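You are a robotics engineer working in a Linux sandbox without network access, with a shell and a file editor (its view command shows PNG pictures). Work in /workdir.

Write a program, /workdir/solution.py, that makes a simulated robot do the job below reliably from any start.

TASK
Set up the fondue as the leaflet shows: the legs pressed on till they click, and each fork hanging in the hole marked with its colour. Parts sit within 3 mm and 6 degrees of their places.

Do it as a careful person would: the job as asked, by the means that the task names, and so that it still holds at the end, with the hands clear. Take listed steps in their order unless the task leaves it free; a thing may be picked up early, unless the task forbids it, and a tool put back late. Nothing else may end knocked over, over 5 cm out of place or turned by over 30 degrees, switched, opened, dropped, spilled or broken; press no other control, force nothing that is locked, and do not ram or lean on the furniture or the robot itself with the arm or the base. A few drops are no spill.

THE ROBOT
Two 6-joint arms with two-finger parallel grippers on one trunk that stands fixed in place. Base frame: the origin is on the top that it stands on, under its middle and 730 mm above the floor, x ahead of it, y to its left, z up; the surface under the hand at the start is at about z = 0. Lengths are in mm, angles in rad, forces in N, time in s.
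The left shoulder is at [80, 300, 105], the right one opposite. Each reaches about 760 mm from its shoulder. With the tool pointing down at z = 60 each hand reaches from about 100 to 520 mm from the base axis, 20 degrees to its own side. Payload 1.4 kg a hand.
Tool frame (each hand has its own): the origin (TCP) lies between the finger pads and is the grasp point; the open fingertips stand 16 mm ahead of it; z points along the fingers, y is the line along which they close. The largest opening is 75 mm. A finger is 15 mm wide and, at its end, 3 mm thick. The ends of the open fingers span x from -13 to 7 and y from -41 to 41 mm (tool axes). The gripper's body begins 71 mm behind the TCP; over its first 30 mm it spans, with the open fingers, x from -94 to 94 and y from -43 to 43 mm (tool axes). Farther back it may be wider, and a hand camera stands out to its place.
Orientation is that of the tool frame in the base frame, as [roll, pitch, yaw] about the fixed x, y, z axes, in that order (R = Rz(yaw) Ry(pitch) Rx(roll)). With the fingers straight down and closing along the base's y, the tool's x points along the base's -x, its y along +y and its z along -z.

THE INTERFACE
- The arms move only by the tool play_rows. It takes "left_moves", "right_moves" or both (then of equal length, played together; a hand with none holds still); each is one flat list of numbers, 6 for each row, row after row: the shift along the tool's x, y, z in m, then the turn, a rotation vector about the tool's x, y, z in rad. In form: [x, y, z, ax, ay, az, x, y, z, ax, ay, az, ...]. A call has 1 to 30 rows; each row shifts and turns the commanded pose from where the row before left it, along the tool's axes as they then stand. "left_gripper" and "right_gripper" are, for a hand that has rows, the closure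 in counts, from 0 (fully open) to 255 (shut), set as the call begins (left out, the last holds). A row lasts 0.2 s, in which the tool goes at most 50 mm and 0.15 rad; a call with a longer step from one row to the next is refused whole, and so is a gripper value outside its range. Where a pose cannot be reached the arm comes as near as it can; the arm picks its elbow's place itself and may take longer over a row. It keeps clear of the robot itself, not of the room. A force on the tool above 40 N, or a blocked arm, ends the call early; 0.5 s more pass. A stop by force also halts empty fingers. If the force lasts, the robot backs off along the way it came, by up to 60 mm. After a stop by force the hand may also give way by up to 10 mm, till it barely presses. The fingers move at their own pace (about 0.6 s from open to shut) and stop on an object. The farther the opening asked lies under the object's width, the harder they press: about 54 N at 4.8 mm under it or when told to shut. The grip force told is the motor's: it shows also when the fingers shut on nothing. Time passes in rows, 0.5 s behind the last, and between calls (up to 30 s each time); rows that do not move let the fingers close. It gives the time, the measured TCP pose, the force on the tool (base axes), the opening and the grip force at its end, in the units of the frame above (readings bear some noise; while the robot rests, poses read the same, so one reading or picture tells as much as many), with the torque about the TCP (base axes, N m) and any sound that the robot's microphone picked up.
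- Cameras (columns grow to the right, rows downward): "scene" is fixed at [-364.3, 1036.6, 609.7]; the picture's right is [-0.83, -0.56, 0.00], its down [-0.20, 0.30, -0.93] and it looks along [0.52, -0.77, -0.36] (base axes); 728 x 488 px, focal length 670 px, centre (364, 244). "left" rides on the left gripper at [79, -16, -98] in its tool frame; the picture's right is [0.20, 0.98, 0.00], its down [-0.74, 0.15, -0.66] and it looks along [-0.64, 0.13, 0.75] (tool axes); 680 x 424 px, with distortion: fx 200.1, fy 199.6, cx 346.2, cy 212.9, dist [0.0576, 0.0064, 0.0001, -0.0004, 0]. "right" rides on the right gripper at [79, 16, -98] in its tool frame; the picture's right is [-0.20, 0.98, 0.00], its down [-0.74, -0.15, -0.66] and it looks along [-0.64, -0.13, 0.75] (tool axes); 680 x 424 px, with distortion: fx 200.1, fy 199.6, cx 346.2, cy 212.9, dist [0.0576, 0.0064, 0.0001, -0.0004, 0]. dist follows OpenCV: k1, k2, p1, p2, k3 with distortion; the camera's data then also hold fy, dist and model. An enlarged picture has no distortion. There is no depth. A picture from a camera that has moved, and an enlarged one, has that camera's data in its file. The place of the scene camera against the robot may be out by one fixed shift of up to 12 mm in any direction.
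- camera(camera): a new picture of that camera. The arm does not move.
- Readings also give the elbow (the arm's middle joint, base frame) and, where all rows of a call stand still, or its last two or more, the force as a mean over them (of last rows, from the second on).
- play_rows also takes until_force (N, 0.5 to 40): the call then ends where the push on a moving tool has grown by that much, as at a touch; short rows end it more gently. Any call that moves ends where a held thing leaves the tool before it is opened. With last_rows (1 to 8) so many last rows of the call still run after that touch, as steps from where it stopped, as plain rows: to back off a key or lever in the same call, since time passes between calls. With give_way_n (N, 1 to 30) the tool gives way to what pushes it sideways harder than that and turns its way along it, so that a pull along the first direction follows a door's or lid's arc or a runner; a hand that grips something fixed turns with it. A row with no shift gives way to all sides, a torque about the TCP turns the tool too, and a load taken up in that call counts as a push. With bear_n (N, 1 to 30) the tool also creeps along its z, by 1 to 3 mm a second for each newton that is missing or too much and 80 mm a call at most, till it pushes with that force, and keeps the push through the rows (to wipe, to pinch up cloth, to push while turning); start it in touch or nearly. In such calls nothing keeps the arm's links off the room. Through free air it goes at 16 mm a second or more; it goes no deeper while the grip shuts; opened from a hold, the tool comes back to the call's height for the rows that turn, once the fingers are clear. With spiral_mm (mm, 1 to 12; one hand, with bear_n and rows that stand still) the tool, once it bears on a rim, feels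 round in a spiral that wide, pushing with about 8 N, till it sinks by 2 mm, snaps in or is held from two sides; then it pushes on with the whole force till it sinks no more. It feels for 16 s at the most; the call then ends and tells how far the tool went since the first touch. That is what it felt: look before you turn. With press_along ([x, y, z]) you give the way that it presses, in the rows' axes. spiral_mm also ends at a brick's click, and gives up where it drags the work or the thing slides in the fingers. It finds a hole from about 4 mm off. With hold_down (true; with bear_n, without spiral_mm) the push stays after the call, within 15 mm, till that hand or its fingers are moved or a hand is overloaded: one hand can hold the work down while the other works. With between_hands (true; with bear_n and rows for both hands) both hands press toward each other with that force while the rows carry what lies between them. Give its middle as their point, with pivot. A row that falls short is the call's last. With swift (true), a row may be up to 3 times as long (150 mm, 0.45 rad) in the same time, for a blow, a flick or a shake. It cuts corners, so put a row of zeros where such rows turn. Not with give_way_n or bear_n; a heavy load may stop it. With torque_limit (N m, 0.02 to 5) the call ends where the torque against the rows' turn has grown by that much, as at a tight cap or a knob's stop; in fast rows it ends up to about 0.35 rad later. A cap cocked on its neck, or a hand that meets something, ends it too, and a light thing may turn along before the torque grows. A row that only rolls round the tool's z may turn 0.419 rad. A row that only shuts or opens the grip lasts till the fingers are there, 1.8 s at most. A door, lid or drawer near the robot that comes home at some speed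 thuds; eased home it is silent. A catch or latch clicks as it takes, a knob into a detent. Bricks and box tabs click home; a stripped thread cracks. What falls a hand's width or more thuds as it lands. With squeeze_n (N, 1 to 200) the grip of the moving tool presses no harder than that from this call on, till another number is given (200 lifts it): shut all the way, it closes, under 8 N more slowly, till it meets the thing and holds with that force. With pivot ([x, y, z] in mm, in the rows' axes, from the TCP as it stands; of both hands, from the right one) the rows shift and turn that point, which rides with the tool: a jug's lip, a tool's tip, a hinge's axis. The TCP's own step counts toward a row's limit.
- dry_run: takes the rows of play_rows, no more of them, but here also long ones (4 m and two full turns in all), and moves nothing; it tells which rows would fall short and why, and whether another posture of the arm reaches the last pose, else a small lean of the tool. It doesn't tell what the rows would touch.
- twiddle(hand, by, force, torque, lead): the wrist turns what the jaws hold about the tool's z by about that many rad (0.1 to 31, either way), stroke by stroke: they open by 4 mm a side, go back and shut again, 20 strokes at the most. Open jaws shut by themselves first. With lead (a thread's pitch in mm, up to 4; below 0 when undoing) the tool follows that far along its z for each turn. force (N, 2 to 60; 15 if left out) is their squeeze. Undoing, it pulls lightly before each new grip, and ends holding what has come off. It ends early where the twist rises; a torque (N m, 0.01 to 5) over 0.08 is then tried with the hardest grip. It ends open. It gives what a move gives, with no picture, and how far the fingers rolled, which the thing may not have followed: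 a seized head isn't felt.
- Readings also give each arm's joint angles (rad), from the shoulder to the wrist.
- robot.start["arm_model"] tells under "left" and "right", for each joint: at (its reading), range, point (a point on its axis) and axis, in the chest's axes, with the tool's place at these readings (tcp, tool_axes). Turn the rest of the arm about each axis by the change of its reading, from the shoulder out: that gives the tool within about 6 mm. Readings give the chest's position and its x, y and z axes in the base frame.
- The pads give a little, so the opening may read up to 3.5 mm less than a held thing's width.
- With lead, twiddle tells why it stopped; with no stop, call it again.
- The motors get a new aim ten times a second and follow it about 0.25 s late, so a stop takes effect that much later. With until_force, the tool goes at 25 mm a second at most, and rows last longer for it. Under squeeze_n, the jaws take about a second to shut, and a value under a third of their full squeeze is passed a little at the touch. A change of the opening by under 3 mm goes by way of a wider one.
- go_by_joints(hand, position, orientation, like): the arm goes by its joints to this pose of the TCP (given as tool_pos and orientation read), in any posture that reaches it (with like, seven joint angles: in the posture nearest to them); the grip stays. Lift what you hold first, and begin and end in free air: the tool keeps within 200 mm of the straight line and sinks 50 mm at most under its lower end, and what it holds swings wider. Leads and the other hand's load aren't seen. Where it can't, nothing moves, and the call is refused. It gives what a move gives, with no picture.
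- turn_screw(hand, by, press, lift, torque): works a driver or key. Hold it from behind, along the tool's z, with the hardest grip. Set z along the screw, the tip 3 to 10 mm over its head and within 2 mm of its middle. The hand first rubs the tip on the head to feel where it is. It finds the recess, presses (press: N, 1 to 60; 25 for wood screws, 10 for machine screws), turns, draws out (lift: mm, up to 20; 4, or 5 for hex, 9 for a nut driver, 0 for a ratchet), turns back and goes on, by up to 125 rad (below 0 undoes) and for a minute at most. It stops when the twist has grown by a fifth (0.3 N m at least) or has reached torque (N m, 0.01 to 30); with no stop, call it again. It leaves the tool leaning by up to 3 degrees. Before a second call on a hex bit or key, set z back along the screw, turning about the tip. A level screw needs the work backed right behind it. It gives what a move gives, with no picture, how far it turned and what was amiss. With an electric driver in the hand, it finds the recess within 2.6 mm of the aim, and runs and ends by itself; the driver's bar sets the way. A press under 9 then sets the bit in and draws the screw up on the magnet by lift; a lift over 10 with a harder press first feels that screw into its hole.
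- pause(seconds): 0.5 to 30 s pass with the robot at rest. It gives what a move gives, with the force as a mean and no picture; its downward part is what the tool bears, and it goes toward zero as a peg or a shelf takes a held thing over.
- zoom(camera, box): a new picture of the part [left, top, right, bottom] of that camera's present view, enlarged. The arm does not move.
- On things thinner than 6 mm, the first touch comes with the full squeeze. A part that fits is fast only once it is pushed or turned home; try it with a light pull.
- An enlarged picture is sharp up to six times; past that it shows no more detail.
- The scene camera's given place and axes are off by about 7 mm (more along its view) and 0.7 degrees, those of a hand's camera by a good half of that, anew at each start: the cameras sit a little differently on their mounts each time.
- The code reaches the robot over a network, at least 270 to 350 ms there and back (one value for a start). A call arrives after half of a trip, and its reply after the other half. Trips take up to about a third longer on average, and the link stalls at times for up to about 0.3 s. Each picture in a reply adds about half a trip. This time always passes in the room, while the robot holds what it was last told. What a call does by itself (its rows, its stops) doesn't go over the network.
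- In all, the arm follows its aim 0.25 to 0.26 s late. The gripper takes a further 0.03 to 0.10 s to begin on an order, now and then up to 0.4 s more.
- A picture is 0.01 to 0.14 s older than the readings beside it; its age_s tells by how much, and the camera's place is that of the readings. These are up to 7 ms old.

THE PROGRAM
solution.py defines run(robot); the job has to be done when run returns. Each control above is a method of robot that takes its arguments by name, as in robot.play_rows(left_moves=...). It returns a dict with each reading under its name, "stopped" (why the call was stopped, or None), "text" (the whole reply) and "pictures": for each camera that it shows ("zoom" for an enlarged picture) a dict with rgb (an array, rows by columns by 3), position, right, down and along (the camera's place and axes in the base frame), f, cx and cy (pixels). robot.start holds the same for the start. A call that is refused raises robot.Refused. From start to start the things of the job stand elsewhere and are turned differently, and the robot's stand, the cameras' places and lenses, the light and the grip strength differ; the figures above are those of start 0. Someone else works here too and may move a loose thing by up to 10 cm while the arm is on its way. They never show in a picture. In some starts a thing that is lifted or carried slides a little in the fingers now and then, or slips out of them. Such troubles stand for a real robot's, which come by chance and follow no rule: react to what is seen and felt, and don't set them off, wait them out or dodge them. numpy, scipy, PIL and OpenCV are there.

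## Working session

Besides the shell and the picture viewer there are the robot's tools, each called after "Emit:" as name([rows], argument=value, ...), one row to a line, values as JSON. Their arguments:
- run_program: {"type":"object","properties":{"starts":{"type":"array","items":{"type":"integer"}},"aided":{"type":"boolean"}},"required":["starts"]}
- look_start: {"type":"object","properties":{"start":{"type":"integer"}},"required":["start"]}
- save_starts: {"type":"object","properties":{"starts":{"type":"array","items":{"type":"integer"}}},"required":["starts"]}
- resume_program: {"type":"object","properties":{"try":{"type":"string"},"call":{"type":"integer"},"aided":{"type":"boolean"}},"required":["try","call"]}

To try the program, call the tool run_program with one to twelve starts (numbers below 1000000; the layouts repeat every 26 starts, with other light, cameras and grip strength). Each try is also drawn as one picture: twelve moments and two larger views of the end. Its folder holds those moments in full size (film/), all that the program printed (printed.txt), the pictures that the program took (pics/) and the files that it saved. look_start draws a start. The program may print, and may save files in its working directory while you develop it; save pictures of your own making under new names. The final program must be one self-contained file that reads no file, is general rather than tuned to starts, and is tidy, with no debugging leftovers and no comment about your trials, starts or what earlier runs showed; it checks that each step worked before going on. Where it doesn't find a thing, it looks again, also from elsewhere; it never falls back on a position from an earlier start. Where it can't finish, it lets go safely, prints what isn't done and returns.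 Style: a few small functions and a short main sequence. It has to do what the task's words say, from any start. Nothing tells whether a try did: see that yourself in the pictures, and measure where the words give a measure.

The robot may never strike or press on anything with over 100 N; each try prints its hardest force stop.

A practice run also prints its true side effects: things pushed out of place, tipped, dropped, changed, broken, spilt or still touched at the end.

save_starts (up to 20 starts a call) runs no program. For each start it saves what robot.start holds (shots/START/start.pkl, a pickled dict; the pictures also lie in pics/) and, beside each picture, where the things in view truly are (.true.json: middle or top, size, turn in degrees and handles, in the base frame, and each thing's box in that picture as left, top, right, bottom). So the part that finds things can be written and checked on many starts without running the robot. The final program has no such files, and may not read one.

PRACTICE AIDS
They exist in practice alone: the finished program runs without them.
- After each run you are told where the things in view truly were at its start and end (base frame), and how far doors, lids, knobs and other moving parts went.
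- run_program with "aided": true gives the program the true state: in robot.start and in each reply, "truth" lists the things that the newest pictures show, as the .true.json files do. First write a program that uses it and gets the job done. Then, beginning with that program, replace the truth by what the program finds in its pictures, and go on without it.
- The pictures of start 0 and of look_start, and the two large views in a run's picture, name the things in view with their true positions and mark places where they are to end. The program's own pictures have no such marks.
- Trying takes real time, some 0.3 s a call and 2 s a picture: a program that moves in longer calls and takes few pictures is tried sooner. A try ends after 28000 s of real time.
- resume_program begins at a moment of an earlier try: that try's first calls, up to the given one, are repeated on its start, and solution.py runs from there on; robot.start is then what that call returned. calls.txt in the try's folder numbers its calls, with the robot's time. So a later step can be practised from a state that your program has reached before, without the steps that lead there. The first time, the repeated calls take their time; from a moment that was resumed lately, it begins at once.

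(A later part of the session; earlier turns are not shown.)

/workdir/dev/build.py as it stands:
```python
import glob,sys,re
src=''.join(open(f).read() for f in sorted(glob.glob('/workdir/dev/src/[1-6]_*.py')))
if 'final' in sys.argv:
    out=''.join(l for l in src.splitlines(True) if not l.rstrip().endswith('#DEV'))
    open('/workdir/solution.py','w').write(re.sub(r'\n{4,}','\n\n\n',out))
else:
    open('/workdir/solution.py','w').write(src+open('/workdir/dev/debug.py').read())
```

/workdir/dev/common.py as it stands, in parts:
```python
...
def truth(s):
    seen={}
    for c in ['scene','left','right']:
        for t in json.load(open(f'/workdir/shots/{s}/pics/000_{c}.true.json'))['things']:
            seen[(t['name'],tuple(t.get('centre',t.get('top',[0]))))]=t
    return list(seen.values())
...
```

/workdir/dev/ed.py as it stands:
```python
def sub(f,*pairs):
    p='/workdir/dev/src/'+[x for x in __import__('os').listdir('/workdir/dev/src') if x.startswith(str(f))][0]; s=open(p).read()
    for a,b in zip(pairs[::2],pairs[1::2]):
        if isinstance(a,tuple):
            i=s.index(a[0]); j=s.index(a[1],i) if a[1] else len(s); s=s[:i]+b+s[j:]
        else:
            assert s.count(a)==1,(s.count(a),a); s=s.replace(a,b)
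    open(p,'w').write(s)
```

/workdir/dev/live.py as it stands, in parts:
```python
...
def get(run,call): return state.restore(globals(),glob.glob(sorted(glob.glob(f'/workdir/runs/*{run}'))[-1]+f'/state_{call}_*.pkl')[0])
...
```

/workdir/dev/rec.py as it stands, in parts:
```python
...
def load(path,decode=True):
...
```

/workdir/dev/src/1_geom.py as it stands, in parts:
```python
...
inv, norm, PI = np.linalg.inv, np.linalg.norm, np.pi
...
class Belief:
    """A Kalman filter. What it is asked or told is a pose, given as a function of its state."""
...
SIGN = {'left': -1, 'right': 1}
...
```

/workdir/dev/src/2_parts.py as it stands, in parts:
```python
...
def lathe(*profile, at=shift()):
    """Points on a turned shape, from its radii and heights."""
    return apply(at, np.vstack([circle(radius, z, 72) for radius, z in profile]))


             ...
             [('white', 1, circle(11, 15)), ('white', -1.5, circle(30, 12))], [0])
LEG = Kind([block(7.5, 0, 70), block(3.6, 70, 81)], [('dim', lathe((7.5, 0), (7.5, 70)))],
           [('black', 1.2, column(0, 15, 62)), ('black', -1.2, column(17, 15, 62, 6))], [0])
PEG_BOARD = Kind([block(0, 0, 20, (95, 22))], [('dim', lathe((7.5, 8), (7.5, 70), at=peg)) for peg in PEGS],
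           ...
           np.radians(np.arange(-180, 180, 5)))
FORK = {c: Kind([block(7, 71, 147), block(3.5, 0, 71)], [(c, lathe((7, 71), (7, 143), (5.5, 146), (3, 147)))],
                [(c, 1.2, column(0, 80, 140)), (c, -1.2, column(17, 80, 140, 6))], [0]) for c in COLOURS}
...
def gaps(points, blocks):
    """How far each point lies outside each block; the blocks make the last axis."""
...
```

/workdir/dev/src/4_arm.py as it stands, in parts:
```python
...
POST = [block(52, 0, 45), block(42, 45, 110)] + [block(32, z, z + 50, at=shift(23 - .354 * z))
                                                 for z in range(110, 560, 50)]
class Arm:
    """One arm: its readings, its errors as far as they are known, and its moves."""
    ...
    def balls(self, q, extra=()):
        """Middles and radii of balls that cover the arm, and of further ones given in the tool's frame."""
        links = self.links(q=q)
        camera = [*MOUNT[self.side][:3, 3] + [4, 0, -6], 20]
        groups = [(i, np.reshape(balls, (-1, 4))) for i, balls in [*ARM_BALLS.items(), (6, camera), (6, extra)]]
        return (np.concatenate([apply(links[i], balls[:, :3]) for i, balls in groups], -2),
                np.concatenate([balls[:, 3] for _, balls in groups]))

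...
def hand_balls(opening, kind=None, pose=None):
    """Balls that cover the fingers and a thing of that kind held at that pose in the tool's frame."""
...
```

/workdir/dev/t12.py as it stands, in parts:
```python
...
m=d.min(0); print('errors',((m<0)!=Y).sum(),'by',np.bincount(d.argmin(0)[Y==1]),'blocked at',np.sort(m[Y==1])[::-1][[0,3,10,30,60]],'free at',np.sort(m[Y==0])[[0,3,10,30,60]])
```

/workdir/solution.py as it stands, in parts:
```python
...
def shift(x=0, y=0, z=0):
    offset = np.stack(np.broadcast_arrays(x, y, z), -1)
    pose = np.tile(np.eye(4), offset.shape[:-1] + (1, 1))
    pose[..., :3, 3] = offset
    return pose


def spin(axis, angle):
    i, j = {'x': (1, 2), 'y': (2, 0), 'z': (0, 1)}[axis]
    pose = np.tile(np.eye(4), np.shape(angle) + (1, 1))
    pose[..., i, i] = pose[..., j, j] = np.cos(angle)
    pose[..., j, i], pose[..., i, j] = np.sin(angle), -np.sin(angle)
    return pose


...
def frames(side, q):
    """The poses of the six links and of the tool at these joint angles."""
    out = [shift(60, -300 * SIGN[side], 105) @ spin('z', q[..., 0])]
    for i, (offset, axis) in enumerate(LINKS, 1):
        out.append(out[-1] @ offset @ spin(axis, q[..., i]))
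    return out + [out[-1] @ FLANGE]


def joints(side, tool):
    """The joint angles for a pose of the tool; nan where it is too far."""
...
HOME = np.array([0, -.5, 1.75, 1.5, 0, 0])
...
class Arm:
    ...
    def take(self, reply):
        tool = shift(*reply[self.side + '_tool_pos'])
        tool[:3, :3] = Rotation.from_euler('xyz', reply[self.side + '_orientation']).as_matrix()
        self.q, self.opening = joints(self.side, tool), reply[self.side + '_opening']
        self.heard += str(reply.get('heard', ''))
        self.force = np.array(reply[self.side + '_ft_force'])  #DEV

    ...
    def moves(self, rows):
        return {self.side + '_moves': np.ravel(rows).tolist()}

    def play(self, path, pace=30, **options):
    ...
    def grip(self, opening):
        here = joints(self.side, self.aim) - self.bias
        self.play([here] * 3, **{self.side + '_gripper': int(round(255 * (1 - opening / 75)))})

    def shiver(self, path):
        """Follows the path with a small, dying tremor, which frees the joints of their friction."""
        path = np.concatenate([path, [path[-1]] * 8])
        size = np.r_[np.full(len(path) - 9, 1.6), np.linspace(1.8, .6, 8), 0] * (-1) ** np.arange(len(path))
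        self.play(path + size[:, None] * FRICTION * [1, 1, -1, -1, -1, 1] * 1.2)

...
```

```bash
cd /workdir; cat dev/layouts.txt | head -60; cat dev/state.py dev/common.py dev/rec.py dev/t7.py dev/fm.py; ls runs/018_start31 shots | head -80
```

```text
== 0 cam [-364.3 1036.6  609.7] [ 0.5228 -0.7726 -0.3603] 670.4 (488, 728, 3) 200.1 (424, 680, 3) [ 0.0576  0.0064  0.0001 -0.0004  0.    ] [396.7, 295.8, 121.9] [0.1, -0.0, 105.0]
    burner cup [([432.0, -7.0, 10.0], 132.0)] {(48.0, 48.0, 19.0)}
    fondue board [([270.0, 10.0, 14.0], -90.0)] {(200.0, 200.0, 28.0)}
    fondue fork [([282.0, -143.0, 89.0], -92.0), ([194.0, -140.0, 89.0], -92.0), ([326.0, -145.0, 89.0], -92.0), ([238.0, -142.0, 89.0], -92.0)] {(14.0, 14.0, 147.0)}
    fondue leg [([216.0, 383.0, 53.0], -87.0), ([262.0, 385.0, 53.0], -87.0), ([308.0, 387.0, 53.0], -87.0), ([354.0, 389.0, 53.0], -87.0)] {(15.0, 15.0, 81.0)}
    fondue pot [([381.0, -398.0, 35.0], -82.0)] {(199.0, 117.0, 70.0)}
    lamp slat [([404.0, 490.0, 71.0], 0.0)] {(112.0, 6.0, 127.0)}
    peg board [([285.0, 386.0, 10.0], 3.0)] {(190.0, 44.0, 20.0)}
    pot ring [([227.0, 241.0, 18.0], -93.0)] {(192.0, 192.0, 7.0)}
    ring rest [([227.0, 241.0, 7.0], -93.0)] {(102.0, 180.0, 14.0)}
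    tea light [([227.0, -338.0, 8.0], 9.0)] {(38.0, 38.0, 16.0)}
== 1 cam [-931.1 -887.5 1043.4] [ 0.64   0.561 -0.525] 670.4 (488, 728, 3) 200.1 (424, 680, 3) [ 0.0576  0.0064  0.0001 -0.0004  0.    ] [396.8, 295.6, 122.4] [0.1, -0.1, 105.0]
    burner cup [([26.0, -124.0, 10.0], -97.0)] {(48.0, 48.0, 19.0)}
    fondue board [([295.0, 105.0, 14.0], -91.0)] {(200.0, 200.0, 28.0)}
    fondue fork [([206.0, -67.0, 89.0], -98.0), ([119.0, -55.0, 89.0], -98.0), ([250.0, -72.0, 89.0], -98.0), ([163.0, -61.0, 89.0], -98.0)] {(14.0, 14.0, 147.0)}
    fondue leg [([155.0, 484.0, 53.0], -85.0), ([201.0, 487.0, 53.0], -85.0), ([293.0, 495.0, 53.0], -85.0)] {(15.0, 15.0, 81.0)}
    fondue pot [([509.0, -251.0, 35.0], -40.0)] {(199.0, 117.0, 70.0)}
    leaflet [([607.0, 133.0, 133.0], -95.0)] {(420.0, 193.0, 265.0)}
    peg board [([224.0, 489.0, 10.0], 5.0)] {(190.0, 44.0, 20.0)}
    pot ring [([348.0, 336.0, 18.0], -95.0)] {(192.0, 192.0, 7.0)}
    ring rest [([348.0, 336.0, 7.0], -95.0)] {(102.0, 180.0, 14.0)}
    sample sign [([390.0, -495.0, 20.0], -90.0)] {(120.0, 40.0, 40.0)}
    tea light [([348.0, -249.0, 8.0], 155.0)] {(38.0, 38.0, 16.0)}
== 2 cam [  57.5   10.7 1145.9] [ 0.102   0.1142 -0.9882] 609.1 (488, 728, 3) 200.1 (424, 680, 3) [ 0.0576  0.0064  0.0001 -0.0004  0.    ] [397.2, 295.8, 121.8] [0.0, 0.2, 105.1]
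    burner cup [([414.0, -1.0, 10.0], 27.0)] {(48.0, 48.0, 19.0)}
    fondue board [([263.0, 61.0, 14.0], -89.0)] {(200.0, 200.0, 28.0)}
    fondue fork [([329.0, -111.0, 89.0], -88.0), ([241.0, -115.0, 89.0], -88.0), ([373.0, -110.0, 89.0], -88.0), ([285.0, -113.0, 89.0], -88.0)] {(14.0, 14.0, 147.0)}
    fondue leg [([145.0, 429.0, 53.0], -85.0), ([282.0, 441.0, 53.0], -85.0)] {(15.0, 15.0, 81.0)}
    fondue pot [([362.0, -289.0, 35.0], 130.0)] {(199.0, 117.0, 70.0)}
    fork holder [([307.0, -112.0, 43.0], 2.0)] {(196.0, 60.0, 86.0)}
    lamp slat [([404.0, 540.0, 71.0], 0.0)] {(112.0, 6.0, 127.0)}
    peg board [([213.0, 435.0, 10.0], 5.0)] {(190.0, 44.0, 20.0)}
    pot ring [([297.0, 282.0, 18.0], -93.0)] {(192.0, 192.0, 7.0)}
    ring rest [([297.0, 282.0, 7.0], -93.0)] {(102.0, 180.0, 14.0)}
    sample sign [([390.0, -545.0, 20.0], -90.0)] {(120.0, 40.0, 40.0)}
    tea light [([129.0, -239.0, 8.0], -79.0)] {(38.0, 38.0, 16.0)}
== 3 cam [-570.3  888.4  883.6] [ 0.5942 -0.5728 -0.5646] 670.4 (488, 728, 3) 200.1 (424, 680, 3) [ 0.0576  0.0064  0.0001 -0.0004  0.    ] [397.3, 295.8, 122.1] [0.0, 0.0, 105.0]
    burner cup [([34.0, -124.0, 10.0], 99.0)] {(48.0, 48.0, 19.0)}
    fondue board [([277.0, 97.0, 14.0], -90.0)] {(200.0, 200.0, 28.0)}
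    fondue fork [([319.0, -52.0, 89.0], -89.0), ([231.0, -54.0, 89.0], -89.0), ([363.0, -51.0, 89.0], -89.0), ([275.0, -53.0, 89.0], -89.0)] {(14.0, 14.0, 147.0)}
    fondue leg [([116.0, 480.0, 53.0], -88.0), ([162.0, 482.0, 53.0], -88.0), ([208.0, 484.0, 53.0], -88.0), ([254.0, 485.0, 53.0], -88.0)] {(15.0, 15.0, 81.0)}
    fondue pot [([354.0, -194.0, 35.0], -1.0)] {(199.0, 117.0, 70.0)}
    fork holder [([297.0, -52.0, 43.0], 1.0)] {(196.0, 60.0, 86.0)}
    pot ring [([248.0, 325.0, 18.0], -88.0)] {(192.0, 192.0, 7.0)}
    ring rest [([248.0, 325.0, 7.0], -88.0)] {(102.0, 180.0, 14.0)}
    sample sign [([390.0, -495.0, 20.0], -90.0)] {(120.0, 40.0, 40.0)}
    tea light [([144.0, -230.0, 8.0], 124.0)] {(38.0, 38.0, 16.0)}
== 4 cam [-142.7  457.3 1412.6] [ 0.2487 -0.1816 -0.9514] 670.4 (488, 728, 3) 200.1 (424, 680, 3) [ 0.0576  0.0064  0.0001 -0.0004  0.    ] [397.2, 295.2, 121.2] [0.1, 0.0, 105.1]
    burner cup [([133.0, -150.0, 10.0], -104.0)] {(48.0, 48.0, 19.0)}
    fondue board [([270.0, 110.0, 14.0], -90.0)] {(200.0, 200.0, 28.0)}
    fondue fork [([312.0, -40.0, 89.0], -90.0), ([224.0, -40.0, 89.0], -90.0), ([356.0, -40.0, 89.0], -90.0), ([268.0, -40.0, 89.0], -90.0)] {(14.0, 14.0, 147.0)}
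    fondue leg [([225.0, 522.0, 53.0], -98.0), ([271.0, 516.0, 53.0], -98.0), ([316.0, 510.0, 53.0], -98.0), ([362.0, 504.0, 53.0], -98.0)] {(15.0, 15.0, 81.0)}
    fondue pot [([430.0, -227.0, 35.0], 99.0)] {(199.0, 117.0, 70.0)}
    leaflet [([588.0, 181.0, 133.0], -103.0)] {(420.0, 193.0, 265.0)}
    pot ring [([262.0, 334.0, 18.0], -83.0)] {(192.0, 192.0, 7.0)}
    ring rest [([262.0, 334.0, 7.0], -83.0)] {(102.0, 180.0, 14.0)}
    sample sign [([390.0, -495.0, 20.0], -90.0)] {(120.0, 40.0, 40.0)}
    tea light [([297.0, -188.0, 8.0], 138.0)] {(38.0, 38.0, 16.0)}
== 5 cam [-206.1 -412.6  963.7] [ 0.4367  0.3879 -0.8117] 646.8 (488, 728, 3) 200.1 (424, 680, 3) [ 0.0576  0.0064  0.0001 -0.0004  0.    ] [396.0, 295.5, 121.3] [-0.0, 0.2, 104.9]
    burner cup [([15.0, -103.0, 10.0], -99.0)] {(48.0, 48.0, 19.0)}
import pickle
def kinds(g): return {**{k:v for k,v in g.items() if isinstance(v,g['Kind'])},**{'FORK'+c:v for c,v in g['FORK'].items()}}
def save(g,table,path):
    K={id(v):k for k,v in kinds(g).items()}
    class P(pickle.Pickler):
        def persistent_id(s,o):
            if isinstance(o,type) and g.get(o.__name__) is o and o.__name__!='Rotation': return 'c'+o.__name__
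            if id(o) in K: return 'k'+K[id(o)]
            if o is table.arms[0].robot: return 'r'
            if isinstance(o,g['Picture']): return 'n'
    P(open(path,'wb')).dump(table)
def restore(g,path,robot=None):
    class U(pickle.Unpickler):
        def persistent_load(s,p): return g[p[1:]] if p[0]=='c' else kinds(g)[p[1:]] if p[0]=='k' else robot if p=='r' else None
    t=U(open(path,'rb')).load(); t.views=[]; return t
import json,pickle,numpy as np,cv2
def truth(s):
    seen={}
    for c in ['scene','left','right']:
        for t in json.load(open(f'/workdir/shots/{s}/pics/000_{c}.true.json'))['things']:
            seen[(t['name'],tuple(t.get('centre',t.get('top',[0]))))]=t
    return list(seen.values())
def start(s): return pickle.load(open(f'/workdir/shots/{s}/start.pkl','rb'))
import pickle,cv2,numpy as np
class Rec:
    """Logs each call and reply for study afterwards."""
    def __init__(s,robot,path='log.pkl'):
        s._r=robot; s.Refused=robot.Refused; s.start=robot.start; s._f=open(path,'wb'); s._put('start',{},robot.start)
    def _put(s,n,k,r):
        r=dict(r); r['pictures']={c:dict(p,rgb=cv2.imencode('.png',p['rgb'])[1]) for c,p in r.get('pictures',{}).items()}
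        pickle.dump((n,k,r),s._f); s._f.flush()
    def __getattr__(s,n):
        def f(**k):
            r=getattr(s._r,n)(**k); s._put(n,k,r); return r
        return f
def load(path,decode=True):
    out=[]; f=open(path,'rb')
    while True:
        try: n,k,r=pickle.load(f)
        except EOFError: return out
        if decode:
            for p in r['pictures'].values(): p['rgb']=cv2.imdecode(p['rgb'],1)
        out.append((n,k,r))
from live import *
t=get(sys.argv[1],int(sys.argv[2])); job=plan(*t.kit)[t.done]
for arm in t.arms:
  for grip in job.grips:
    take = effort(t, arm, job.thing.pose() @ grip.holds, job.lift, grip.opening)
    put = effort(t, arm, job.carrier.pose() @ job.seat @ grip.holds, job.sink + 15, grip.width + 14,[job.thing])
    q=arm.solve(job.thing.pose() @ grip.holds); ok=((q>LOW)&(q<HIGH)).all(-1)
    for a,b,c in zip(take,put,ok): print(''.join(('x' if o else '.') if np.isinf(v) else str(min(9,int(v))) for v,o in zip(a,c)),''.join('.' if np.isinf(v) else str(min(9,int(v))) for v in b))
    print()
import sys,glob; sys.path.insert(0,'/workdir/dev')
from mont import mont
r=sorted(glob.glob('/workdir/runs/*'+sys.argv[1]))[-1]; n=sys.argv[2:]
mont([f'{r}/fits/{i}.jpg' for i in n],cols=2 if len(n)<5 else 3,scale=1 if len(n)<5 else .7)
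runs/018_start31:
calls.txt
debug.txt
film
film.png
fits
log.pkl
pics
printed.txt
solution.py
state_43_85.pkl
state_79_155.pkl

shots:
0
1
10
11
12
13
14
15
16
17
18
19
2
20
21
22
23
24
25
3
4
5
6
7
8
9
```

View /workdir/start0/pics/000_scene.png

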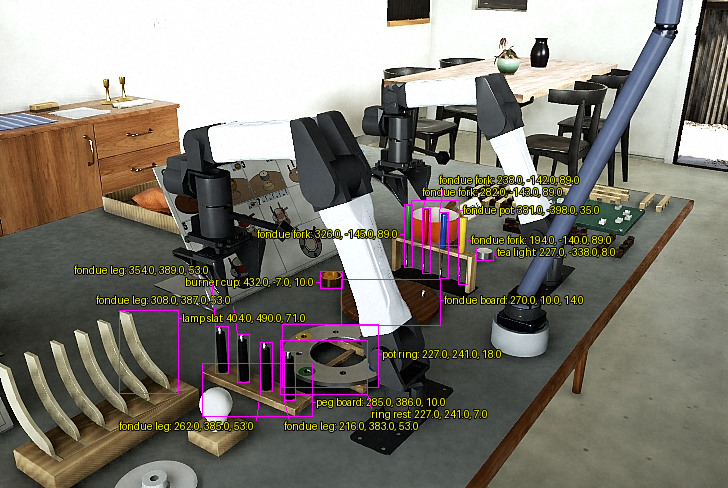

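```bash
cd /workdir/dev; python3 - <<'E'
from ed import sub
sub(2,"lathe((7.5, 0), (7.5, 70)))],\n           [('black'","lathe((7.3, -.5), (7.45, 69.5)))],\n           [('black'",
 "lathe((7, 71), (7, 143), (5.5, 146), (3, 147))","lathe((6.7, 70.5), (6.6, 144.2), (5, 145.6))")
from common import *
for s in range(26):
    t=truth(s)
    d={}
    for x in t: d.setdefault(x['name'],x)
    def f(n):
        x=d.get(n)
        return '%-16s'%(str([round(v) for v in x.get('centre',x.get('top'))[:2]]) if x else '-')
    print('%2d'%s,'cup',f('burner cup'),'light',f('tea light'),'pot',f('fondue pot'),d.get('fondue pot',{}).get('turn'),'board',f('fondue board'),'holder',f('fork holder'))
print(t[0])
E
cat t10.py t11.py t12.py | head -120
```

```text
 0 cup [432, -7]        light [227, -338]      pot [381, -398]      None board [270, 10]        holder -               
 1 cup [26, -124]       light [348, -249]      pot [509, -251]      None board [295, 105]       holder -               
 2 cup [414, -1]        light [129, -239]      pot [362, -289]      None board [263, 61]        holder [307, -112]     
 3 cup [34, -124]       light [144, -230]      pot [354, -194]      None board [277, 97]        holder [297, -52]      
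 4 cup [133, -150]      light [297, -188]      pot [430, -227]      None board [270, 110]       holder -               
 5 cup [15, -103]       light [123, -216]      pot [331, -348]      None board [233, 12]        holder [310, -160]     
 6 cup [417, 45]        light [31, -177]       pot [386, -206]      None board [227, 114]       holder -               
 7 cup [44, -170]       light [183, -153]      pot [385, -276]      None board [254, 106]       holder -               
 8 cup [230, -128]      light [110, -110]      pot [379, -247]      None board [270, 110]       holder [278, -42]      
 9 cup [-12, -89]       light [456, -109]      pot [373, -293]      None board [259, 60]        holder [275, -100]     
10 cup [134, -38]       light [285, -328]      pot [338, -163]      None board [270, 110]       holder -               
11 cup [101, -69]       light [255, -304]      pot [369, -165]      None board [244, 114]       holder -               
12 cup [318, -305]      light [8, -130]        pot [327, -170]      None board [257, 114]       holder -               
13 cup [30, -113]       light [148, -249]      pot [353, -379]      None board [300, 8]         holder [297, -152]     
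14 cup [98, -831]       light [175, -825]      pot [357, -811]      None board [282, -491]      holder -               
15 cup [-13, -235]      light [164, -134]      pot [364, -279]      None board [254, 43]        holder -               
16 cup [113, -95]       light [180, -269]      pot [403, -225]      None board [288, 112]       holder -               
17 cup [36, -109]       light [205, -303]      pot [360, -266]      None board [270, 110]       holder [227, -65]      
18 cup [448, 86]        light [135, -197]      pot [418, -314]      None board [269, 14]        holder -               
19 cup [271, -375]      light [164, -147]      pot [498, -317]      None board [270, 10]        holder [372, -156]     
20 cup [414, -96]       light [158, -217]      pot [346, -286]      None board [286, 112]       holder -               
21 cup [85, -81]        light [173, -165]      pot [392, -292]      None board [296, 104]       holder -               
22 cup [63, -105]       light [136, -216]      pot [484, -341]      None board [264, 4]         holder [345, -172]     
23 cup [224, -474]      light [209, -617]      pot [377, -535]      None board [281, -197]      holder -               
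24 cup [256, -146]      light [142, -187]      pot [347, -298]      None board [260, 119]       holder -               
25 cup [156, -331]      light [171, -239]      pot [327, -334]      None board [270, 10]        holder [306, -154]     
{'name': 'fondue board', 'centre': [270.0, 10.0, 14.0], 'size': [200.0, 200.0, 28.0], 'yaw': -90.0, 'tilt': 0, 'foot_top_z': [0.0, 28.0], 'box': [656, -56, 816, 21]}
from live import *; import re
D=pickle.load(open('dry2.pkl','rb'))
for key in dict.fromkeys(d[:3] for d in D):
    M={}
    for s,h,t,x,y,Q,r in D:
        if (s,h,t)!=key: continue
        if not r: M[x,y]='  - '; continue
        k=int(re.findall(r'\d+',r)[0])-1
        M[x,y]=' ## ' if k<=6 else '%3d'%(frames(s,Q[k])[-1][2,3]+float(re.findall(r'short by ([\d.]+)',r)[0]))+(' ' if 'body' in r else 'o' if 'other arm' in r else '?')
    print(key); print('    ',''.join('%3d '%x for x in range(-40,221,20)))
    for y in range(-40,-341,-20):
        l=''.join(M.get((x,y),'    ') for x in range(-40,221,20))
        if l.strip(): print('%4d'%y,l.rstrip())
from live import *; import re
for n in range(9):
    D=pickle.load(open(f'lock{n}/d.pkl','rb')); print(D[0][3:6]); M={}
    for s,h,t,x,y,w,Q,r in D:
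        M[s,h,t]='O' if not r else 'o' if len(Q) not in [int(v) for v in re.findall(r'\d+',r.split('(')[0])] or 'another posture' in r else '-'
    for t in range(-30,51,10): print('%3d'%t,*(''.join(M.get((s,h,t),' ') for h in range(0,360,15))+'|' for s in SIGN))
from live import *; import re
from scipy.optimize import minimize
R=[(d[0],d[-2],d[-1],75) for f in('dry.pkl','dry2.pkl') for d in pickle.load(open(f,'rb'))]+[(d[0],d[-2],d[-1],d[5]) for n in range(9) for d in pickle.load(open(f'lock{n}/d.pkl','rb'))]
X=[]
for s,Q,r,w in R:
    k=int(re.findall(r'\d+',r)[0])-1 if r else len(Q)
    if k>0: X.append((s,Q[k-1],w,0))
    if r and 'body' in r: X.append((s,Q[k],w,1))
Y=np.array([x[3] for x in X]); W=np.array([x[2] for x in X]); F=np.array([frames(x[0],x[1]) for x in X]); print(len(Y),Y.sum())
FB={w:hand_balls(w) for w in set(W)}; fb=np.array([FB[w] for w in W]); fp=apply(F[:,6],fb[...,:3]); cam=np.array([MOUNT[x[0]][:3,3] for x in X])
def model(v):
    bx,by,bt,pr,pr2,ps,l0,l1,ly,lt,ur,px,py,pz,prad,cr,wr,p0=v
    hb=np.array([(-44,0,-125,wr),(-44,0,-90,wr),(10,0,-110,16),(45,0,-110,16)]+[(x,y,pz,prad) for x in(px,-44,-10) for y in(-py,py)])
    P=np.concatenate([fp,apply(F[:,6],hb[:,:3]),apply(F[:,6],(cam+[4,0,-6])[:,None]),apply(F[:,3],np.array([(-55,0,74),(0,0,74.)]))],1); r=np.r_[fb[0,:,3],hb[:,3],cr,38,34]
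    post=[block(pr,0,45),block(pr2,45,110)]+[block(ps,0,480,at=shift(p0,0,110)@spin('y',-.34))]
    own=[block(0,-50,lt,((l1-l0)/2,ly),at=shift((l0+l1)/2))]
    return np.array([(g.min(-1)-r).min(-1) for g in (gaps(P,[block(0,0,bt,(bx,by),at=shift(60,-300))]),gaps(P,post),gaps(apply(inv(F[:,0]),P),own),gaps(apply(inv(F[:,1]),P),[block(ur,0,264)]))])
def cost(v):
    d=model(v).min(0); return np.sqrt(1+np.logaddexp(0,np.where(Y,d,-d)/2)).sum()-len(Y)+((v-v0)**2).sum()*.002
v0=np.array([40,104,59,52,42,32,-45,60,50,45,36,-78,28,-72,18,20,32,-7.]); 
print('start errors',((model(v0).min(0)<0)!=Y).sum())
r=minimize(cost,v0,method='L-BFGS-B',options=dict(eps=.3,maxiter=30)); d=model(r.x); print(dict(zip('bx,by,bt,pr,pr2,ps,l0,l1,ly,lt,ur,px,py,pz,prad,cr,wr,p0'.split(','),r.x.round())))
m=d.min(0); print('errors',((m<0)!=Y).sum(),'by',np.bincount(d.argmin(0)[Y==1]),'blocked at',np.sort(m[Y==1])[::-1][[0,3,10,30,60]],'free at',np.sort(m[Y==0])[[0,3,10,30,60]])
```

```bash
cd /workdir/dev; python3 t11.py; cat ../solution.py | tail -40; cat ../runs/018_start31/calls.txt | sed -n 75,85p | cut -c1-200
```

```text
(129, -239, 50)
-30   O        -            | OOO----------  -------OO|
-20   -        -            | OO------------  -------O|
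-10                         | OO------------  --------|
  0                         | -------------     ------|
 10                         | ------------       -----|
 20                 ------  | ----------          ----|
 30                -------- | ---------             --|
 40               O---------| --- ---                -|
 50               Oo--------|                         |
(123, -216, 50)
-30   O       --            | OOOOo---------   -----oO|
-20   O        -            | OOO--------------------O|
-10   -        -            | OOO-----------    ------|
  0   -        -            | -O-----------      -----|
 10                         | ------------        ----|
 20               ----------| -----------          ---|
 30               ----------| ----------            --|
 40               OO--------| --------                |
 50               OOo-------|   -  -                  |
(148, -249, 50)
-30   OO       -            | OOOOO-O------  ------OOO|
-20    O       -            | OO----O------- ------oOO|
-10                         | O-----o------   ------oO|
  0                         | O-----------     ------O|
 10                         | -----------       ------|
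 20                         | ----------         -----|
 30                O------- | --------             ---|
 40                OOO------| -- ----               --|
 50               OOOOO-----|                         |
(31, -177, 50)
-30 ---       --            | ---------ooo-       ----|
-20 ---       ---           | -----o---oo---       ---|
-10 ---       o--          -| ------O---o------    ---|
  0 --        -----      ---| ----------------      --|
 10 --        --------------| ----------------       -|
 20 -          -------------| ---------------         |
 30 -           -------oo---|  -------------          |
 40             --------oo--|   ----------            |
 50             ------------|         ---             |
(44, -170, 60)
-30 ---       ---           | ----o-----o---     -----|
-20 ---       ---           | -----OO-----------  ----|
-10 ---       ----         -| -----OO----------    ---|
  0 ---       ------    ----| -----O----------      --|
 10 --        --------------| ---------------        -|
 20 --         -------------| --------------          |
 30 -           --------o---|  ------------           |
 40 -           -----O--oo--|   ----------            |
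 50             -----O------|         ---             |
(-13, -235, 60)
-30  -        -             | --------oO-       --- --|
-20  -        -             | -----------        --  -|
-10                         | -----------            -|
  0                         | ------------            |
 10                         |  -----------------      |
 20                ------   |        ----------       |
 30              ---------  |          ------         |
 40              ---------- |           ----          |
 50              ---------- |                         |
(156, -331, 60)
-30                         | ---Oo------ ------OOOOOO|
-20                         | ---O------- ------oOOO--|
-10                         | ----------   ------oOO--|
  0                         | ---------     ------OO--|
 10                         | --------       ---------|
 20                         | ------          --------|
 30                         | -----             ------|
 40                   --    | ----               ---- |
 50                 ------  |                         |
(-12, -89, 60)
-30 ---      ----         --| -------------OOOO     --|
-20 --       ------      ---| -------------OOOO     --|
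-10 --       ------------o--| --------------OOO      -|
  0 --        ----oo---ooo--| --------------OO       -|
 10 --        -----o---oo---| ----------------        |
 20 -         --------------| ---------------         |
 30 -          -------------|  -OoOOOOO------         |
 40 -          -------------|   oOOOO---O---          |
 50             ------------|   ooOOO---OO-           |
(136, -216, 50)
-30   OO       -            | OOOOOOO-------  -----OOO|
-20   O        -            | OOO------------ ------OO|
-10   -        -            | OOO-----------    ----oO|
  0   -        -            | OO-----------      ----o|
 10                         | -O----------        ----|
 20               ----------| -----------          ---|
 30               OO--------| ----------            --|
 40               OOO-------| --------               -|
 50               OOOO------|  -- ---                 |
    for attempt in range(16):
        lack = crowding(ways[:1], 40).max()
        if lack < 3 + attempt:
            DEBUG('  route', attempt, 'ends', ends, 'lack %.1f' % lack)  #DEV
            if arm.allows(ways[0, 1:]):
                return ways[0, 1:]
            refused.append(ways[0])
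        trials = np.resize(ways, (40, 4, 6))
        vias = trials[:, 1:3]
        vias += RANDOM.random((40, 1, 1)) ** (1 + attempt) * (HOME - vias) * [0, 1, 1, 1, 0, 0]
        vias += RANDOM.normal(size=vias.shape) * RANDOM.uniform(.02, .25, (40, 1, 1))
        vias[:] = np.clip(vias, LOW + .1, HIGH - .1)
        ways = np.concatenate([ways, trials])
        lack = crowding(ways, 10)
        length = norm(np.diff(ways, axis=1), axis=-1).sum(1)
        shunned = sum(np.exp(-((ways - way) ** 2).sum((1, 2))) for way in refused)
        ways = ways[np.argsort(lack.max(1) + 3 * lack.mean(1) + 2 * length + 8 * shunned)[:4]]
    raise Trouble('there is no clear way')




def run(robot):
    import pickle,os
    b=Belief(); arms=[Arm(robot,b,side) for side in SIGN]
    for a in arms: a.play([HOME+a.q*[1,0,0,0,0,1],HOME-[.7*SIGN[a.side],0,0,0,0,0]])
    for n,(x,y,w) in enumerate([(129,-239,50),(123,-216,50),(148,-249,50),(31,-177,50),(44,-170,60),(-13,-235,60),(156,-331,60),(-12,-89,60),(136,-216,50)]):
        try: os.mkdir('/workdir/dev/lock%d'%n)
        except OSError: continue
        out=[]
        for a in arms:
          a.grip(w); side=a.side
          for tilt in range(-30,51,10):
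            for head in range(0,360,15):
                T=shift(x,y,12)@spin('z',head/57.3)@spin('y',PI-tilt/57.3)@shift(1,0,-12); Q=joints(side,np.array([shift(z=30)@T,shift(z=15)@T,T])); ok=((Q>LOW)&(Q<HIGH)).all(1)
                if not ok[-1]: continue
                Q=Q[ok]; Q=np.vstack([np.linspace(a.q,HOME+Q[0]*[1,0,0,0,0,1],5)[1:],np.linspace(HOME+Q[0]*[1,0,0,0,0,1],Q[0],5)[1:-1],Q]); P=[a.aim]+list(frames(side,Q)[-1])
                r=robot.dry_run(**{side+'_moves':np.ravel([as_step(inv(u)@v)/[1e3,1e3,1e3,1,1,1] for u,v in zip(P,P[1:])]).tolist()})
                out.append((side,head,tilt,x,y,w,Q,r.get(side+' hand would fall short')))
        pickle.dump(out,open('/workdir/dev/lock%d/d.pkl'%n,'wb'))
75 150.4 s play_rows
76 152.8 s play_rows
77 153.0 s zoom
78 153.6 s zoom
79 155.2 s pause
80 155.7 s dry_run
81 161.0 s play_rows
82 161.3 s dry_run
83 161.6 s dry_run
84 161.9 s dry_run
85 162.2 s dry_run
```

View /workdir/shots/5/pics/000_scene.png

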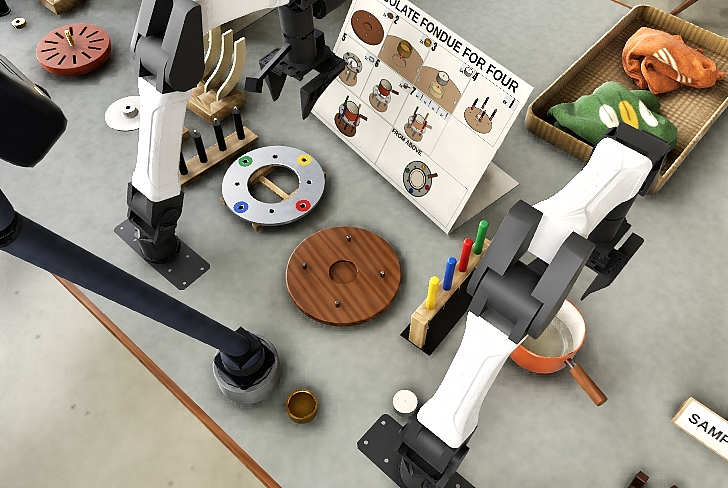

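```bash
cd /workdir/dev; cat > t14.py <<'E'
from live import *; import re
class R: start={s+k:v for s in SIGN for k,v in (('_tool_pos',[400,-300*SIGN[s],120]),('_orientation',[PI,0,PI]),('_opening',75),('_ft_force',[0,0,0]))}
b=Belief(); A={s:Arm(R,b,s) for s in SIGN}
for n in range(9):
    D=pickle.load(open(f'lock{n}/d.pkl','rb')); print(D[0][3:6]); k=0
    for s,h,t,x,y,w,Q,r in D:
        if r or t<-20 and n not in (5,): continue
        k+=1
        if k>8: break
        a=A[s]; q=Q[-1]; m,rad=a.balls(q[None],hand_balls(w))
        post=(gaps(m[:,2:],POST).min(-1)-rad[2:]); ap=norm(m[:,10:,None]-m[:,None,:5],axis=-1)-rad[10:,None]-rad[:5]
        i=np.unravel_index(ap.argmin(),ap.shape)
        print('  ',s,h,t,len(Q),'q',np.round(q*100).astype(int),'post %.0f'%post.min(),'self %.0f'%ap.min(),i[1]+10,i[2])
E
python3 t14.py; python3 t12.py
```

```text
(129, -239, 50)
   left 210 40 10 q [-130  106   69  119   67  125] post 92 self 254 11 4
   left 210 50 10 q [-125  100   87  104   85  127] post 107 self 257 11 4
   right 0 -20 10 q [ 34 -11 248 111 -12  32] post 181 self 14 22 1
   right 15 -20 10 q [ 48  -8 245 111  -7  21] post 173 self 3 22 1
   right 345 -20 10 q [ 21 -16 252 110 -15  44] post 176 self 4 28 1
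   right 0 -10 10 q [ 40 -32 255 107  -7  40] post 173 self 3 15 1
   right 15 -10 10 q [ 52 -29 253 107  -4  25] post 170 self -7 22 1
(123, -216, 50)
   left 30 -20 10 q [-126   93   97  116   34 -179] post 110 self 244 11 4
   left 210 40 10 q [-130   90   99  105   67  125] post 105 self 251 11 4
   left 225 40 10 q [-131   74  129   71   59   92] post 117 self 257 11 4
   left 210 50 10 q [-124   87  111   93   85  127] post 119 self 253 11 4
   left 225 50 10 q [-126   69  146   49   75   89] post 132 self 259 11 4
   right 0 -20 10 q [ 47 -10 247 109 -16  45] post 159 self 16 28 1
   right 15 -20 10 q [ 60  -6 243 110 -11  32] post 151 self 20 22 1
   right 30 -20 10 q [ 73  -2 240 111  -7  19] post 145 self 9 22 1
(148, -249, 50)
   left 45 -20 10 q [-125   98   88  112   31 -206] post 108 self 251 11 4
   left 225 30 8 q [-133  111   56  118   44   96] post 80 self 250 22 4
   left 225 40 10 q [-128   94   93   89   60   96] post 104 self 264 11 4
   left 240 40 10 q [-131   80  120   60   47   66] post 113 self 268 11 4
   left 255 40 10 q [-134   73  135   43   31   39] post 114 self 269 11 4
   left 210 50 9 q [-122  115   58  121   86  131] post 103 self 256 11 4
   left 225 50 10 q [-123   86  117   64   76   93] post 122 self 268 11 4
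   left 240 50 10 q [-127   72  145   30   60   61] post 128 self 269 11 4
(31, -177, 50)
   right 90 -10 10 q [172 -13 241 104  -3  14] post -5 self -1 22 1
(44, -170, 60)
   left 255 40 10 q [-156   39  190   18   18   21] post -0 self 246 11 4
   left 255 50 10 q [-154   32  211  -14   23   19] post -1 self 241 11 3
   right 75 -20 10 q [153   7 230 111  -7  20] post 11 self 28 22 1
   right 90 -20 10 q [164   9 228 112  -2   6] post -11 self 19 22 1
   right 75 -10 10 q [156 -12 240 103  -4  24] post 23 self 11 22 1
   right 90 -10 10 q [165 -11 239 103  -1   8] post 2 self -3 22 1
   right 75 0 10 q [160 -32 250  96   0  29] post 36 self -3 22 1
(-13, -235, 60)
   right 135 -30 10 q [238  16 232 119  -1   2] post 69 self 3 22 2
(156, -331, 60)
   right 45 -20 10 q [ 24 -16 251 109  18 -52] post 235 self 4 52 1
   right 285 -20 10 q [-81 -13 249 109 -16  47] post 236 self 8 28 1
   right 300 -20 10 q [-68  -8 245 110 -12  35] post 247 self 20 28 1
   right 315 -20 10 q [-55  -5 242 111  -8  22] post 247 self 9 22 1
   right 300 -10 10 q [-62 -29 253 106  -7  42] post 204 self 10 15 1
   right 315 -10 10 q [-51 -25 251 106  -5  27] post 214 self -2 22 1
   right 300 0 10 q [-53 -50 260 104   0  52] post 170 self -0 15 1
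   right 315 0 10 q [-45 -47 259 103   0  33] post 179 self -11 15 1
(-12, -89, 60)
   right 195 -20 10 q [ 231   10  225   96   31 -106] post 2 self 102 52 1
   right 210 -20 10 q [ 235   -1  236   88   34 -129] post 9 self 99 52 1
   right 225 -20 10 q [ 237  -14  248   81   35 -155] post 16 self 89 17 1
   right 240 -20 10 q [ 235  -29  259   74   34 -185] post 22 self 65 17 1
   right 210 -10 10 q [ 223   -9  236   89   17 -143] post 5 self 101 52 1
   right 225 -10 10 q [ 223  -18  244   85   17 -170] post 14 self 86 17 1
   right 240 -10 10 q [ 221  -27  251   83   16 -199] post 13 self 65 17 1
   right 210 0 10 q [ 209  -12  235   91    0 -157] post 1 self 102 58 1
(136, -216, 50)
   left 30 -20 10 q [-123   96   92  120   34 -177] post 113 self 244 11 4
   left 210 30 10 q [-133   99   77  122   50  125] post 89 self 248 11 4
   left 225 30 10 q [-134   86  103   96   44   95] post 102 self 255 11 4
   left 210 40 10 q [-127   93   93  109   68  128] post 107 self 250 11 4
   left 225 40 10 q [-129   76  125   74   60   95] post 120 self 257 11 4
   left 240 40 10 q [-131   66  145   49   47   65] post 125 self 260 11 4
   left 210 50 10 q [-122   91  105   99   86  131] post 121 self 252 11 4
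   left 225 50 10 q [-124   71  143   53   76   93] post 135 self 260 11 4
4944 2100
start errors 781
{'bx': 42.0, 'by': 111.0, 'bt': 54.0, 'pr': 53.0, 'pr2': 28.0, 'ps': 23.0, 'l0': -45.0, 'l1': 47.0, 'ly': 22.0, 'lt': 30.0, 'ur': 44.0, 'px': -74.0, 'py': 39.0, 'pz': -75.0, 'prad': 27.0, 'cr': 13.0, 'wr': 32.0, 'p0': -7.0}
errors 490 by [470 661 120 849] blocked at [42.8 31.5 24.5 13.2  6.9] free at [-12.4 -10.5  -7.9  -7.   -4.8]
```

```bash
cd /workdir/dev; python3 - <<'E'
import pickle
D=pickle.load(open('lock1/d.pkl','rb'))
k=0
for d in D:
    if d[-1] and d[0]=='right' and d[2] in(-30,-10) and d[1] in (45,60,330,345): print(d[:3],d[-1])
from rec import load
L=load('/workdir/runs/018_start27/log.pkl',False)
for i,(n,k,r) in enumerate(L):
    if n=='play_rows' and ('out of reach' in r['text'] or r['stopped']): print(i,len(k.get('left_moves',k.get('right_moves')))//6,[l for l in r['text'].split('\n') if not l.startswith(('left_','right_','chest','t:'))])
E
```

```text
('right', 60, -30) row 8, 9, 10 (row 8: the arm would meet the robot's body; short by 9.0 mm and 0.035 rad; another posture of the arm reaches the last pose)
('right', 330, -30) row 8, 9, 10 (row 8: the arm would meet the robot's body; short by 5.0 mm and 0.017 rad; another posture of the arm reaches the last pose)
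('right', 45, -10) row 8, 9, 10 (row 8: the arm would meet the robot's body; short by 11.0 mm and 0.035 rad; no clear posture reaches the last pose from here; it does with the tool turned by [-0.175, -0.175, 0.052] rad about the base axes)
('right', 60, -10) row 8, 9, 10 (row 8: the arm would meet the robot's body; short by 24.0 mm and 0.07 rad; no clear posture reaches the last pose from here; it does with the tool turned by [-0.506, -0.14, 0.07] rad about the base axes)
('right', 330, -10) row 8, 9, 10 (row 8: the arm would meet the robot's body; short by 18.0 mm and 0.035 rad; no clear posture reaches the last pose from here; it does with the tool turned by [-0.227, 0.122, 0.052] rad about the base axes)
('right', 345, -10) row 8, 9, 10 (row 8: the arm would meet the robot's body; short by 5.0 mm and 0.017 rad; no clear posture reaches the last pose from here; it does with the tool turned by [-0.244, 0.07, 0.052] rad about the base axes)
53 24 ['right hand out of reach, approached as far as the arm can: row 7 (row 7: joint 4 at its end (1 is at the shoulder); short by 9.0 mm and 0.052 rad)', "right joints allow a turn about the tool's z of: [0.0, 0.0]"]
114 11 ['right hand out of reach, approached as far as the arm can: row 1 (row 1: joint 4, 6 at its end (1 is at the shoulder); short by 2.0 mm and 0.105 rad)', "right joints allow a turn about the tool's z of: [0.0, 0.0]"]
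120 11 ['right hand out of reach, approached as far as the arm can: row 1 (row 1: joint 4, 6 at its end (1 is at the shoulder); short by 2.0 mm and 0.122 rad)', "right joints allow a turn about the tool's z of: [0.0, 0.0]"]
126 11 ['right hand out of reach, approached as far as the arm can: row 1 (row 1: joint 4, 6 at its end (1 is at the shoulder); short by 3.0 mm and 0.105 rad)', "right joints allow a turn about the tool's z of: [0.0, 0.0]"]
128 3 ['right hand out of reach, approached as far as the arm can: row 3 (row 3: joint 4, 6 at its end (1 is at the shoulder); short by 5.0 mm and 0.0 rad)', "right joints allow a turn about the tool's z of: [0.0, 0.0]"]
```

```bash
cd /workdir/dev; python3 build.py final; cat >> ../solution.py <<'E'


def run(robot):
    np.set_printoptions(precision=1,suppress=True,linewidth=200)
    b=Belief(); arms=[Arm(robot,b,side) for side in SIGN]
    for a in arms: a.play([HOME+a.q*[1,0,0,0,0,1],HOME])
    a=arms[1]
    def raw(path):
        rows,aims=a.rows(path,30); r=robot.play_rows(**a.moves(rows)); a.take(r); a.aim=aims[-1]; print('   ',len(rows),[l[:150] for l in r['text'].split('\n') if 'reach' in l])
    def show(n): a.shiver([HOME]); print(n,(a.q-HOME)*1e3)
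    def sync():
        T=frames('right',HOME)[-1]; r=robot.go_by_joints(hand='right',position=T[:3,3].tolist(),orientation=Rotation.from_matrix(T[:3,:3]).as_euler('xyz').tolist()); a.take(r); a.aim=T; print('   t',r['t'],[l[:150] for l in r['text'].split('\n') if not l.startswith(('left_','right_','chest'))],(a.q-HOME)*1e3)
    show('A'); show('A')
    raw([HOME+[0,0,0,.15,0,0],HOME]); show('B')
    sync(); show('D')
    raw([HOME+[0,0,0,.15,0,0]]); raw([HOME]); show('C')
    sync(); show('D')
    sync(); show('D')
    T=shift(123,-216,12)@spin('z',-15/57.3)@spin('y',PI+10/57.3)@shift(1,0,-12); Q=joints('right',np.array([shift(60,0,60)@T,shift(40,0,30)@T,shift(-8,0,30)@T]))
    a.grip(50); raw(Q[:2]); raw([Q[2],Q[1]]); raw([Q[0],HOME]); show('E')
    sync(); show('D')
E
```

```text
(no output)
```

Emit:
run_program(starts=[4], aided=true)

```text
start 4: the program crashed; ended at 42 s after 20 calls; force stops 0; side effects: none; picture: runs/021_start4/film.png
truly, at the start (base frame, mm): fondue board middle [270.0, 110.0, 14.0], turned -90.0 degrees; burner cup middle [133.0, -150.0, 10.0], turned -104.0 degrees; tea light middle [297.0, -188.0, 8.0], turned 138.0 degrees; pot ring middle [262.0, 334.0, 18.0], turned -83.0 degrees; fondue pot middle [430.0, -227.0, 35.0], turned 99.0 degrees; fondue fork middle [312.0, -40.0, 89.0], turned -90.0 degrees; fondue fork middle [224.0, -40.0, 89.0], turned -90.0 degrees; fondue fork middle [356.0, -40.0, 89.0], turned -90.0 degrees; fondue fork middle [268.0, -40.0, 89.0], turned -90.0 degrees; fondue leg middle [225.0, 522.0, 53.0], turned -98.0 degrees; fondue leg middle [271.0, 516.0, 53.0], turned -98.0 degrees; fondue leg middle [316.0, 510.0, 53.0], turned -98.0 degrees; fondue leg middle [362.0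, 504.0, 53.0], turned -98.0 degrees; ring rest middle [262.0, 334.0, 7.0], turned -83.0 degrees; leaflet middle [588.0, 181.0, 133.0], turned -103.0 degrees; sample sign middle [390.0, -495.0, 20.0], turned -90.0 degrees
truly, at the end (base frame, mm): fondue board middle [270.0, 110.0, 14.0], turned -90.0 degrees; burner cup middle [133.0, -150.0, 10.0], turned -104.0 degrees; tea light middle [297.0, -188.0, 8.0], turned 138.0 degrees; pot ring middle [262.0, 334.0, 18.0], turned -83.0 degrees; fondue pot middle [430.0, -227.0, 35.0], turned 99.0 degrees; fondue fork middle [312.0, -40.0, 89.0], turned -90.0 degrees; fondue fork middle [224.0, -40.0, 89.0], turned -90.0 degrees; fondue fork middle [356.0, -40.0, 89.0], turned -90.0 degrees; fondue fork middle [268.0, -40.0, 89.0], turned -90.0 degrees; fondue leg middle [225.0, 522.0, 53.0], turned -98.0 degrees; fondue leg middle [271.0, 516.0, 53.0], turned -98.0 degrees; fondue leg middle [316.0, 510.0, 53.0], turned -98.0 degrees; fondue leg middle [362.0, 504.0, 53.0], turned -98.0 degrees; ring rest middle [262.0, 334.0, 7.0], turned -83.0 degrees; medium trivet bar middle [170.0, -440.0, 9.0], turned 0.0 degrees; long trivet bar middle [170.0, -485.0, 9.0], turned 0.0 degrees
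A [ 3.  -0.6  2.8  0.4  3.5  7. ]
A [-1.6 -0.7  0.9  0.3 -0.4 -4.8]
    4 ['right hand out of reach, approached as far as the arm can: row 1 (row 1: joint 4 at its end (1 is at the shoulder); short by 9.0 mm and 0.035 rad)']
B [-1.5 -5.4 12.4 26.5 -0.2 -4.8]
   t 16.1 ['t: 16.1'] [ 2.7 -3.5 10.6  7.5  2.2 -3.6]
D [ 3.6 -2.8  5.6 -6.2  2.   3.8]
    2 ['right hand out of reach, approached as far as the arm can: row 1 (row 1: joint 4 at its end (1 is at the shoulder); short by 10.0 mm and 0.035 rad)']
    2 []
C [  -1.2   -4.9    2.8 -116.3    0.3   -0.6]
   t 25.2 ['t: 25.2'] [ -0.1  -2.2   1.7 -10.9   0.3  -0.7]
D [ 1.9 -4.8  0.3  7.2 -1.1 -1.6]
   t 29.0 ['t: 29.0'] [-0.7 -1.8  0.2  7.2 -2.5 -2.2]
D [-1.5 -1.1  2.  -0.4 -2.8 -2.8]
    9 []
    4 ["right hand out of reach, approached as far as the arm can: row 2 (row 2: the arm would meet the robot's body; short by 11.0 mm and 0.0 rad)"]
    9 ['right hand out of reach, approached as far as the arm can: row 9 (row 9: joint 4 at its end (1 is at the shoulder); short by 29.0 mm and 0.087 rad)']
Traceback (most recent call last):
  File "solution.py", line 1037, in run
    a.grip(50); raw(Q[:2]); raw([Q[2],Q[1]]); raw([Q[0],HOME]); show('E')
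                                                                ~~~~^^^^^
  File "solution.py", line 1027, in show
    def show(n): a.shiver([HOME]); print(n,(a.q-HOME)*1e3)
                 ~~~~~~~~^^^^^^^^
  File "solution.py", line 572, in shiver
    self.play(path + size[:, None] * FRICTION * [1, 1, -1, -1, -1, 1] * 1.2)
    ~~~~~~~~~^^^^^^^^^^^^^^^^^^^^^^^^^^^^^^^^^^^^^^^^^^^^^^^^^^^^^^^^^^^^^^^
  File "solution.py", line 562, in play
    raise Trouble(reply['stopped'] or 'the arm cannot get there')
<run_path>.Trouble: the arm cannot get there
```

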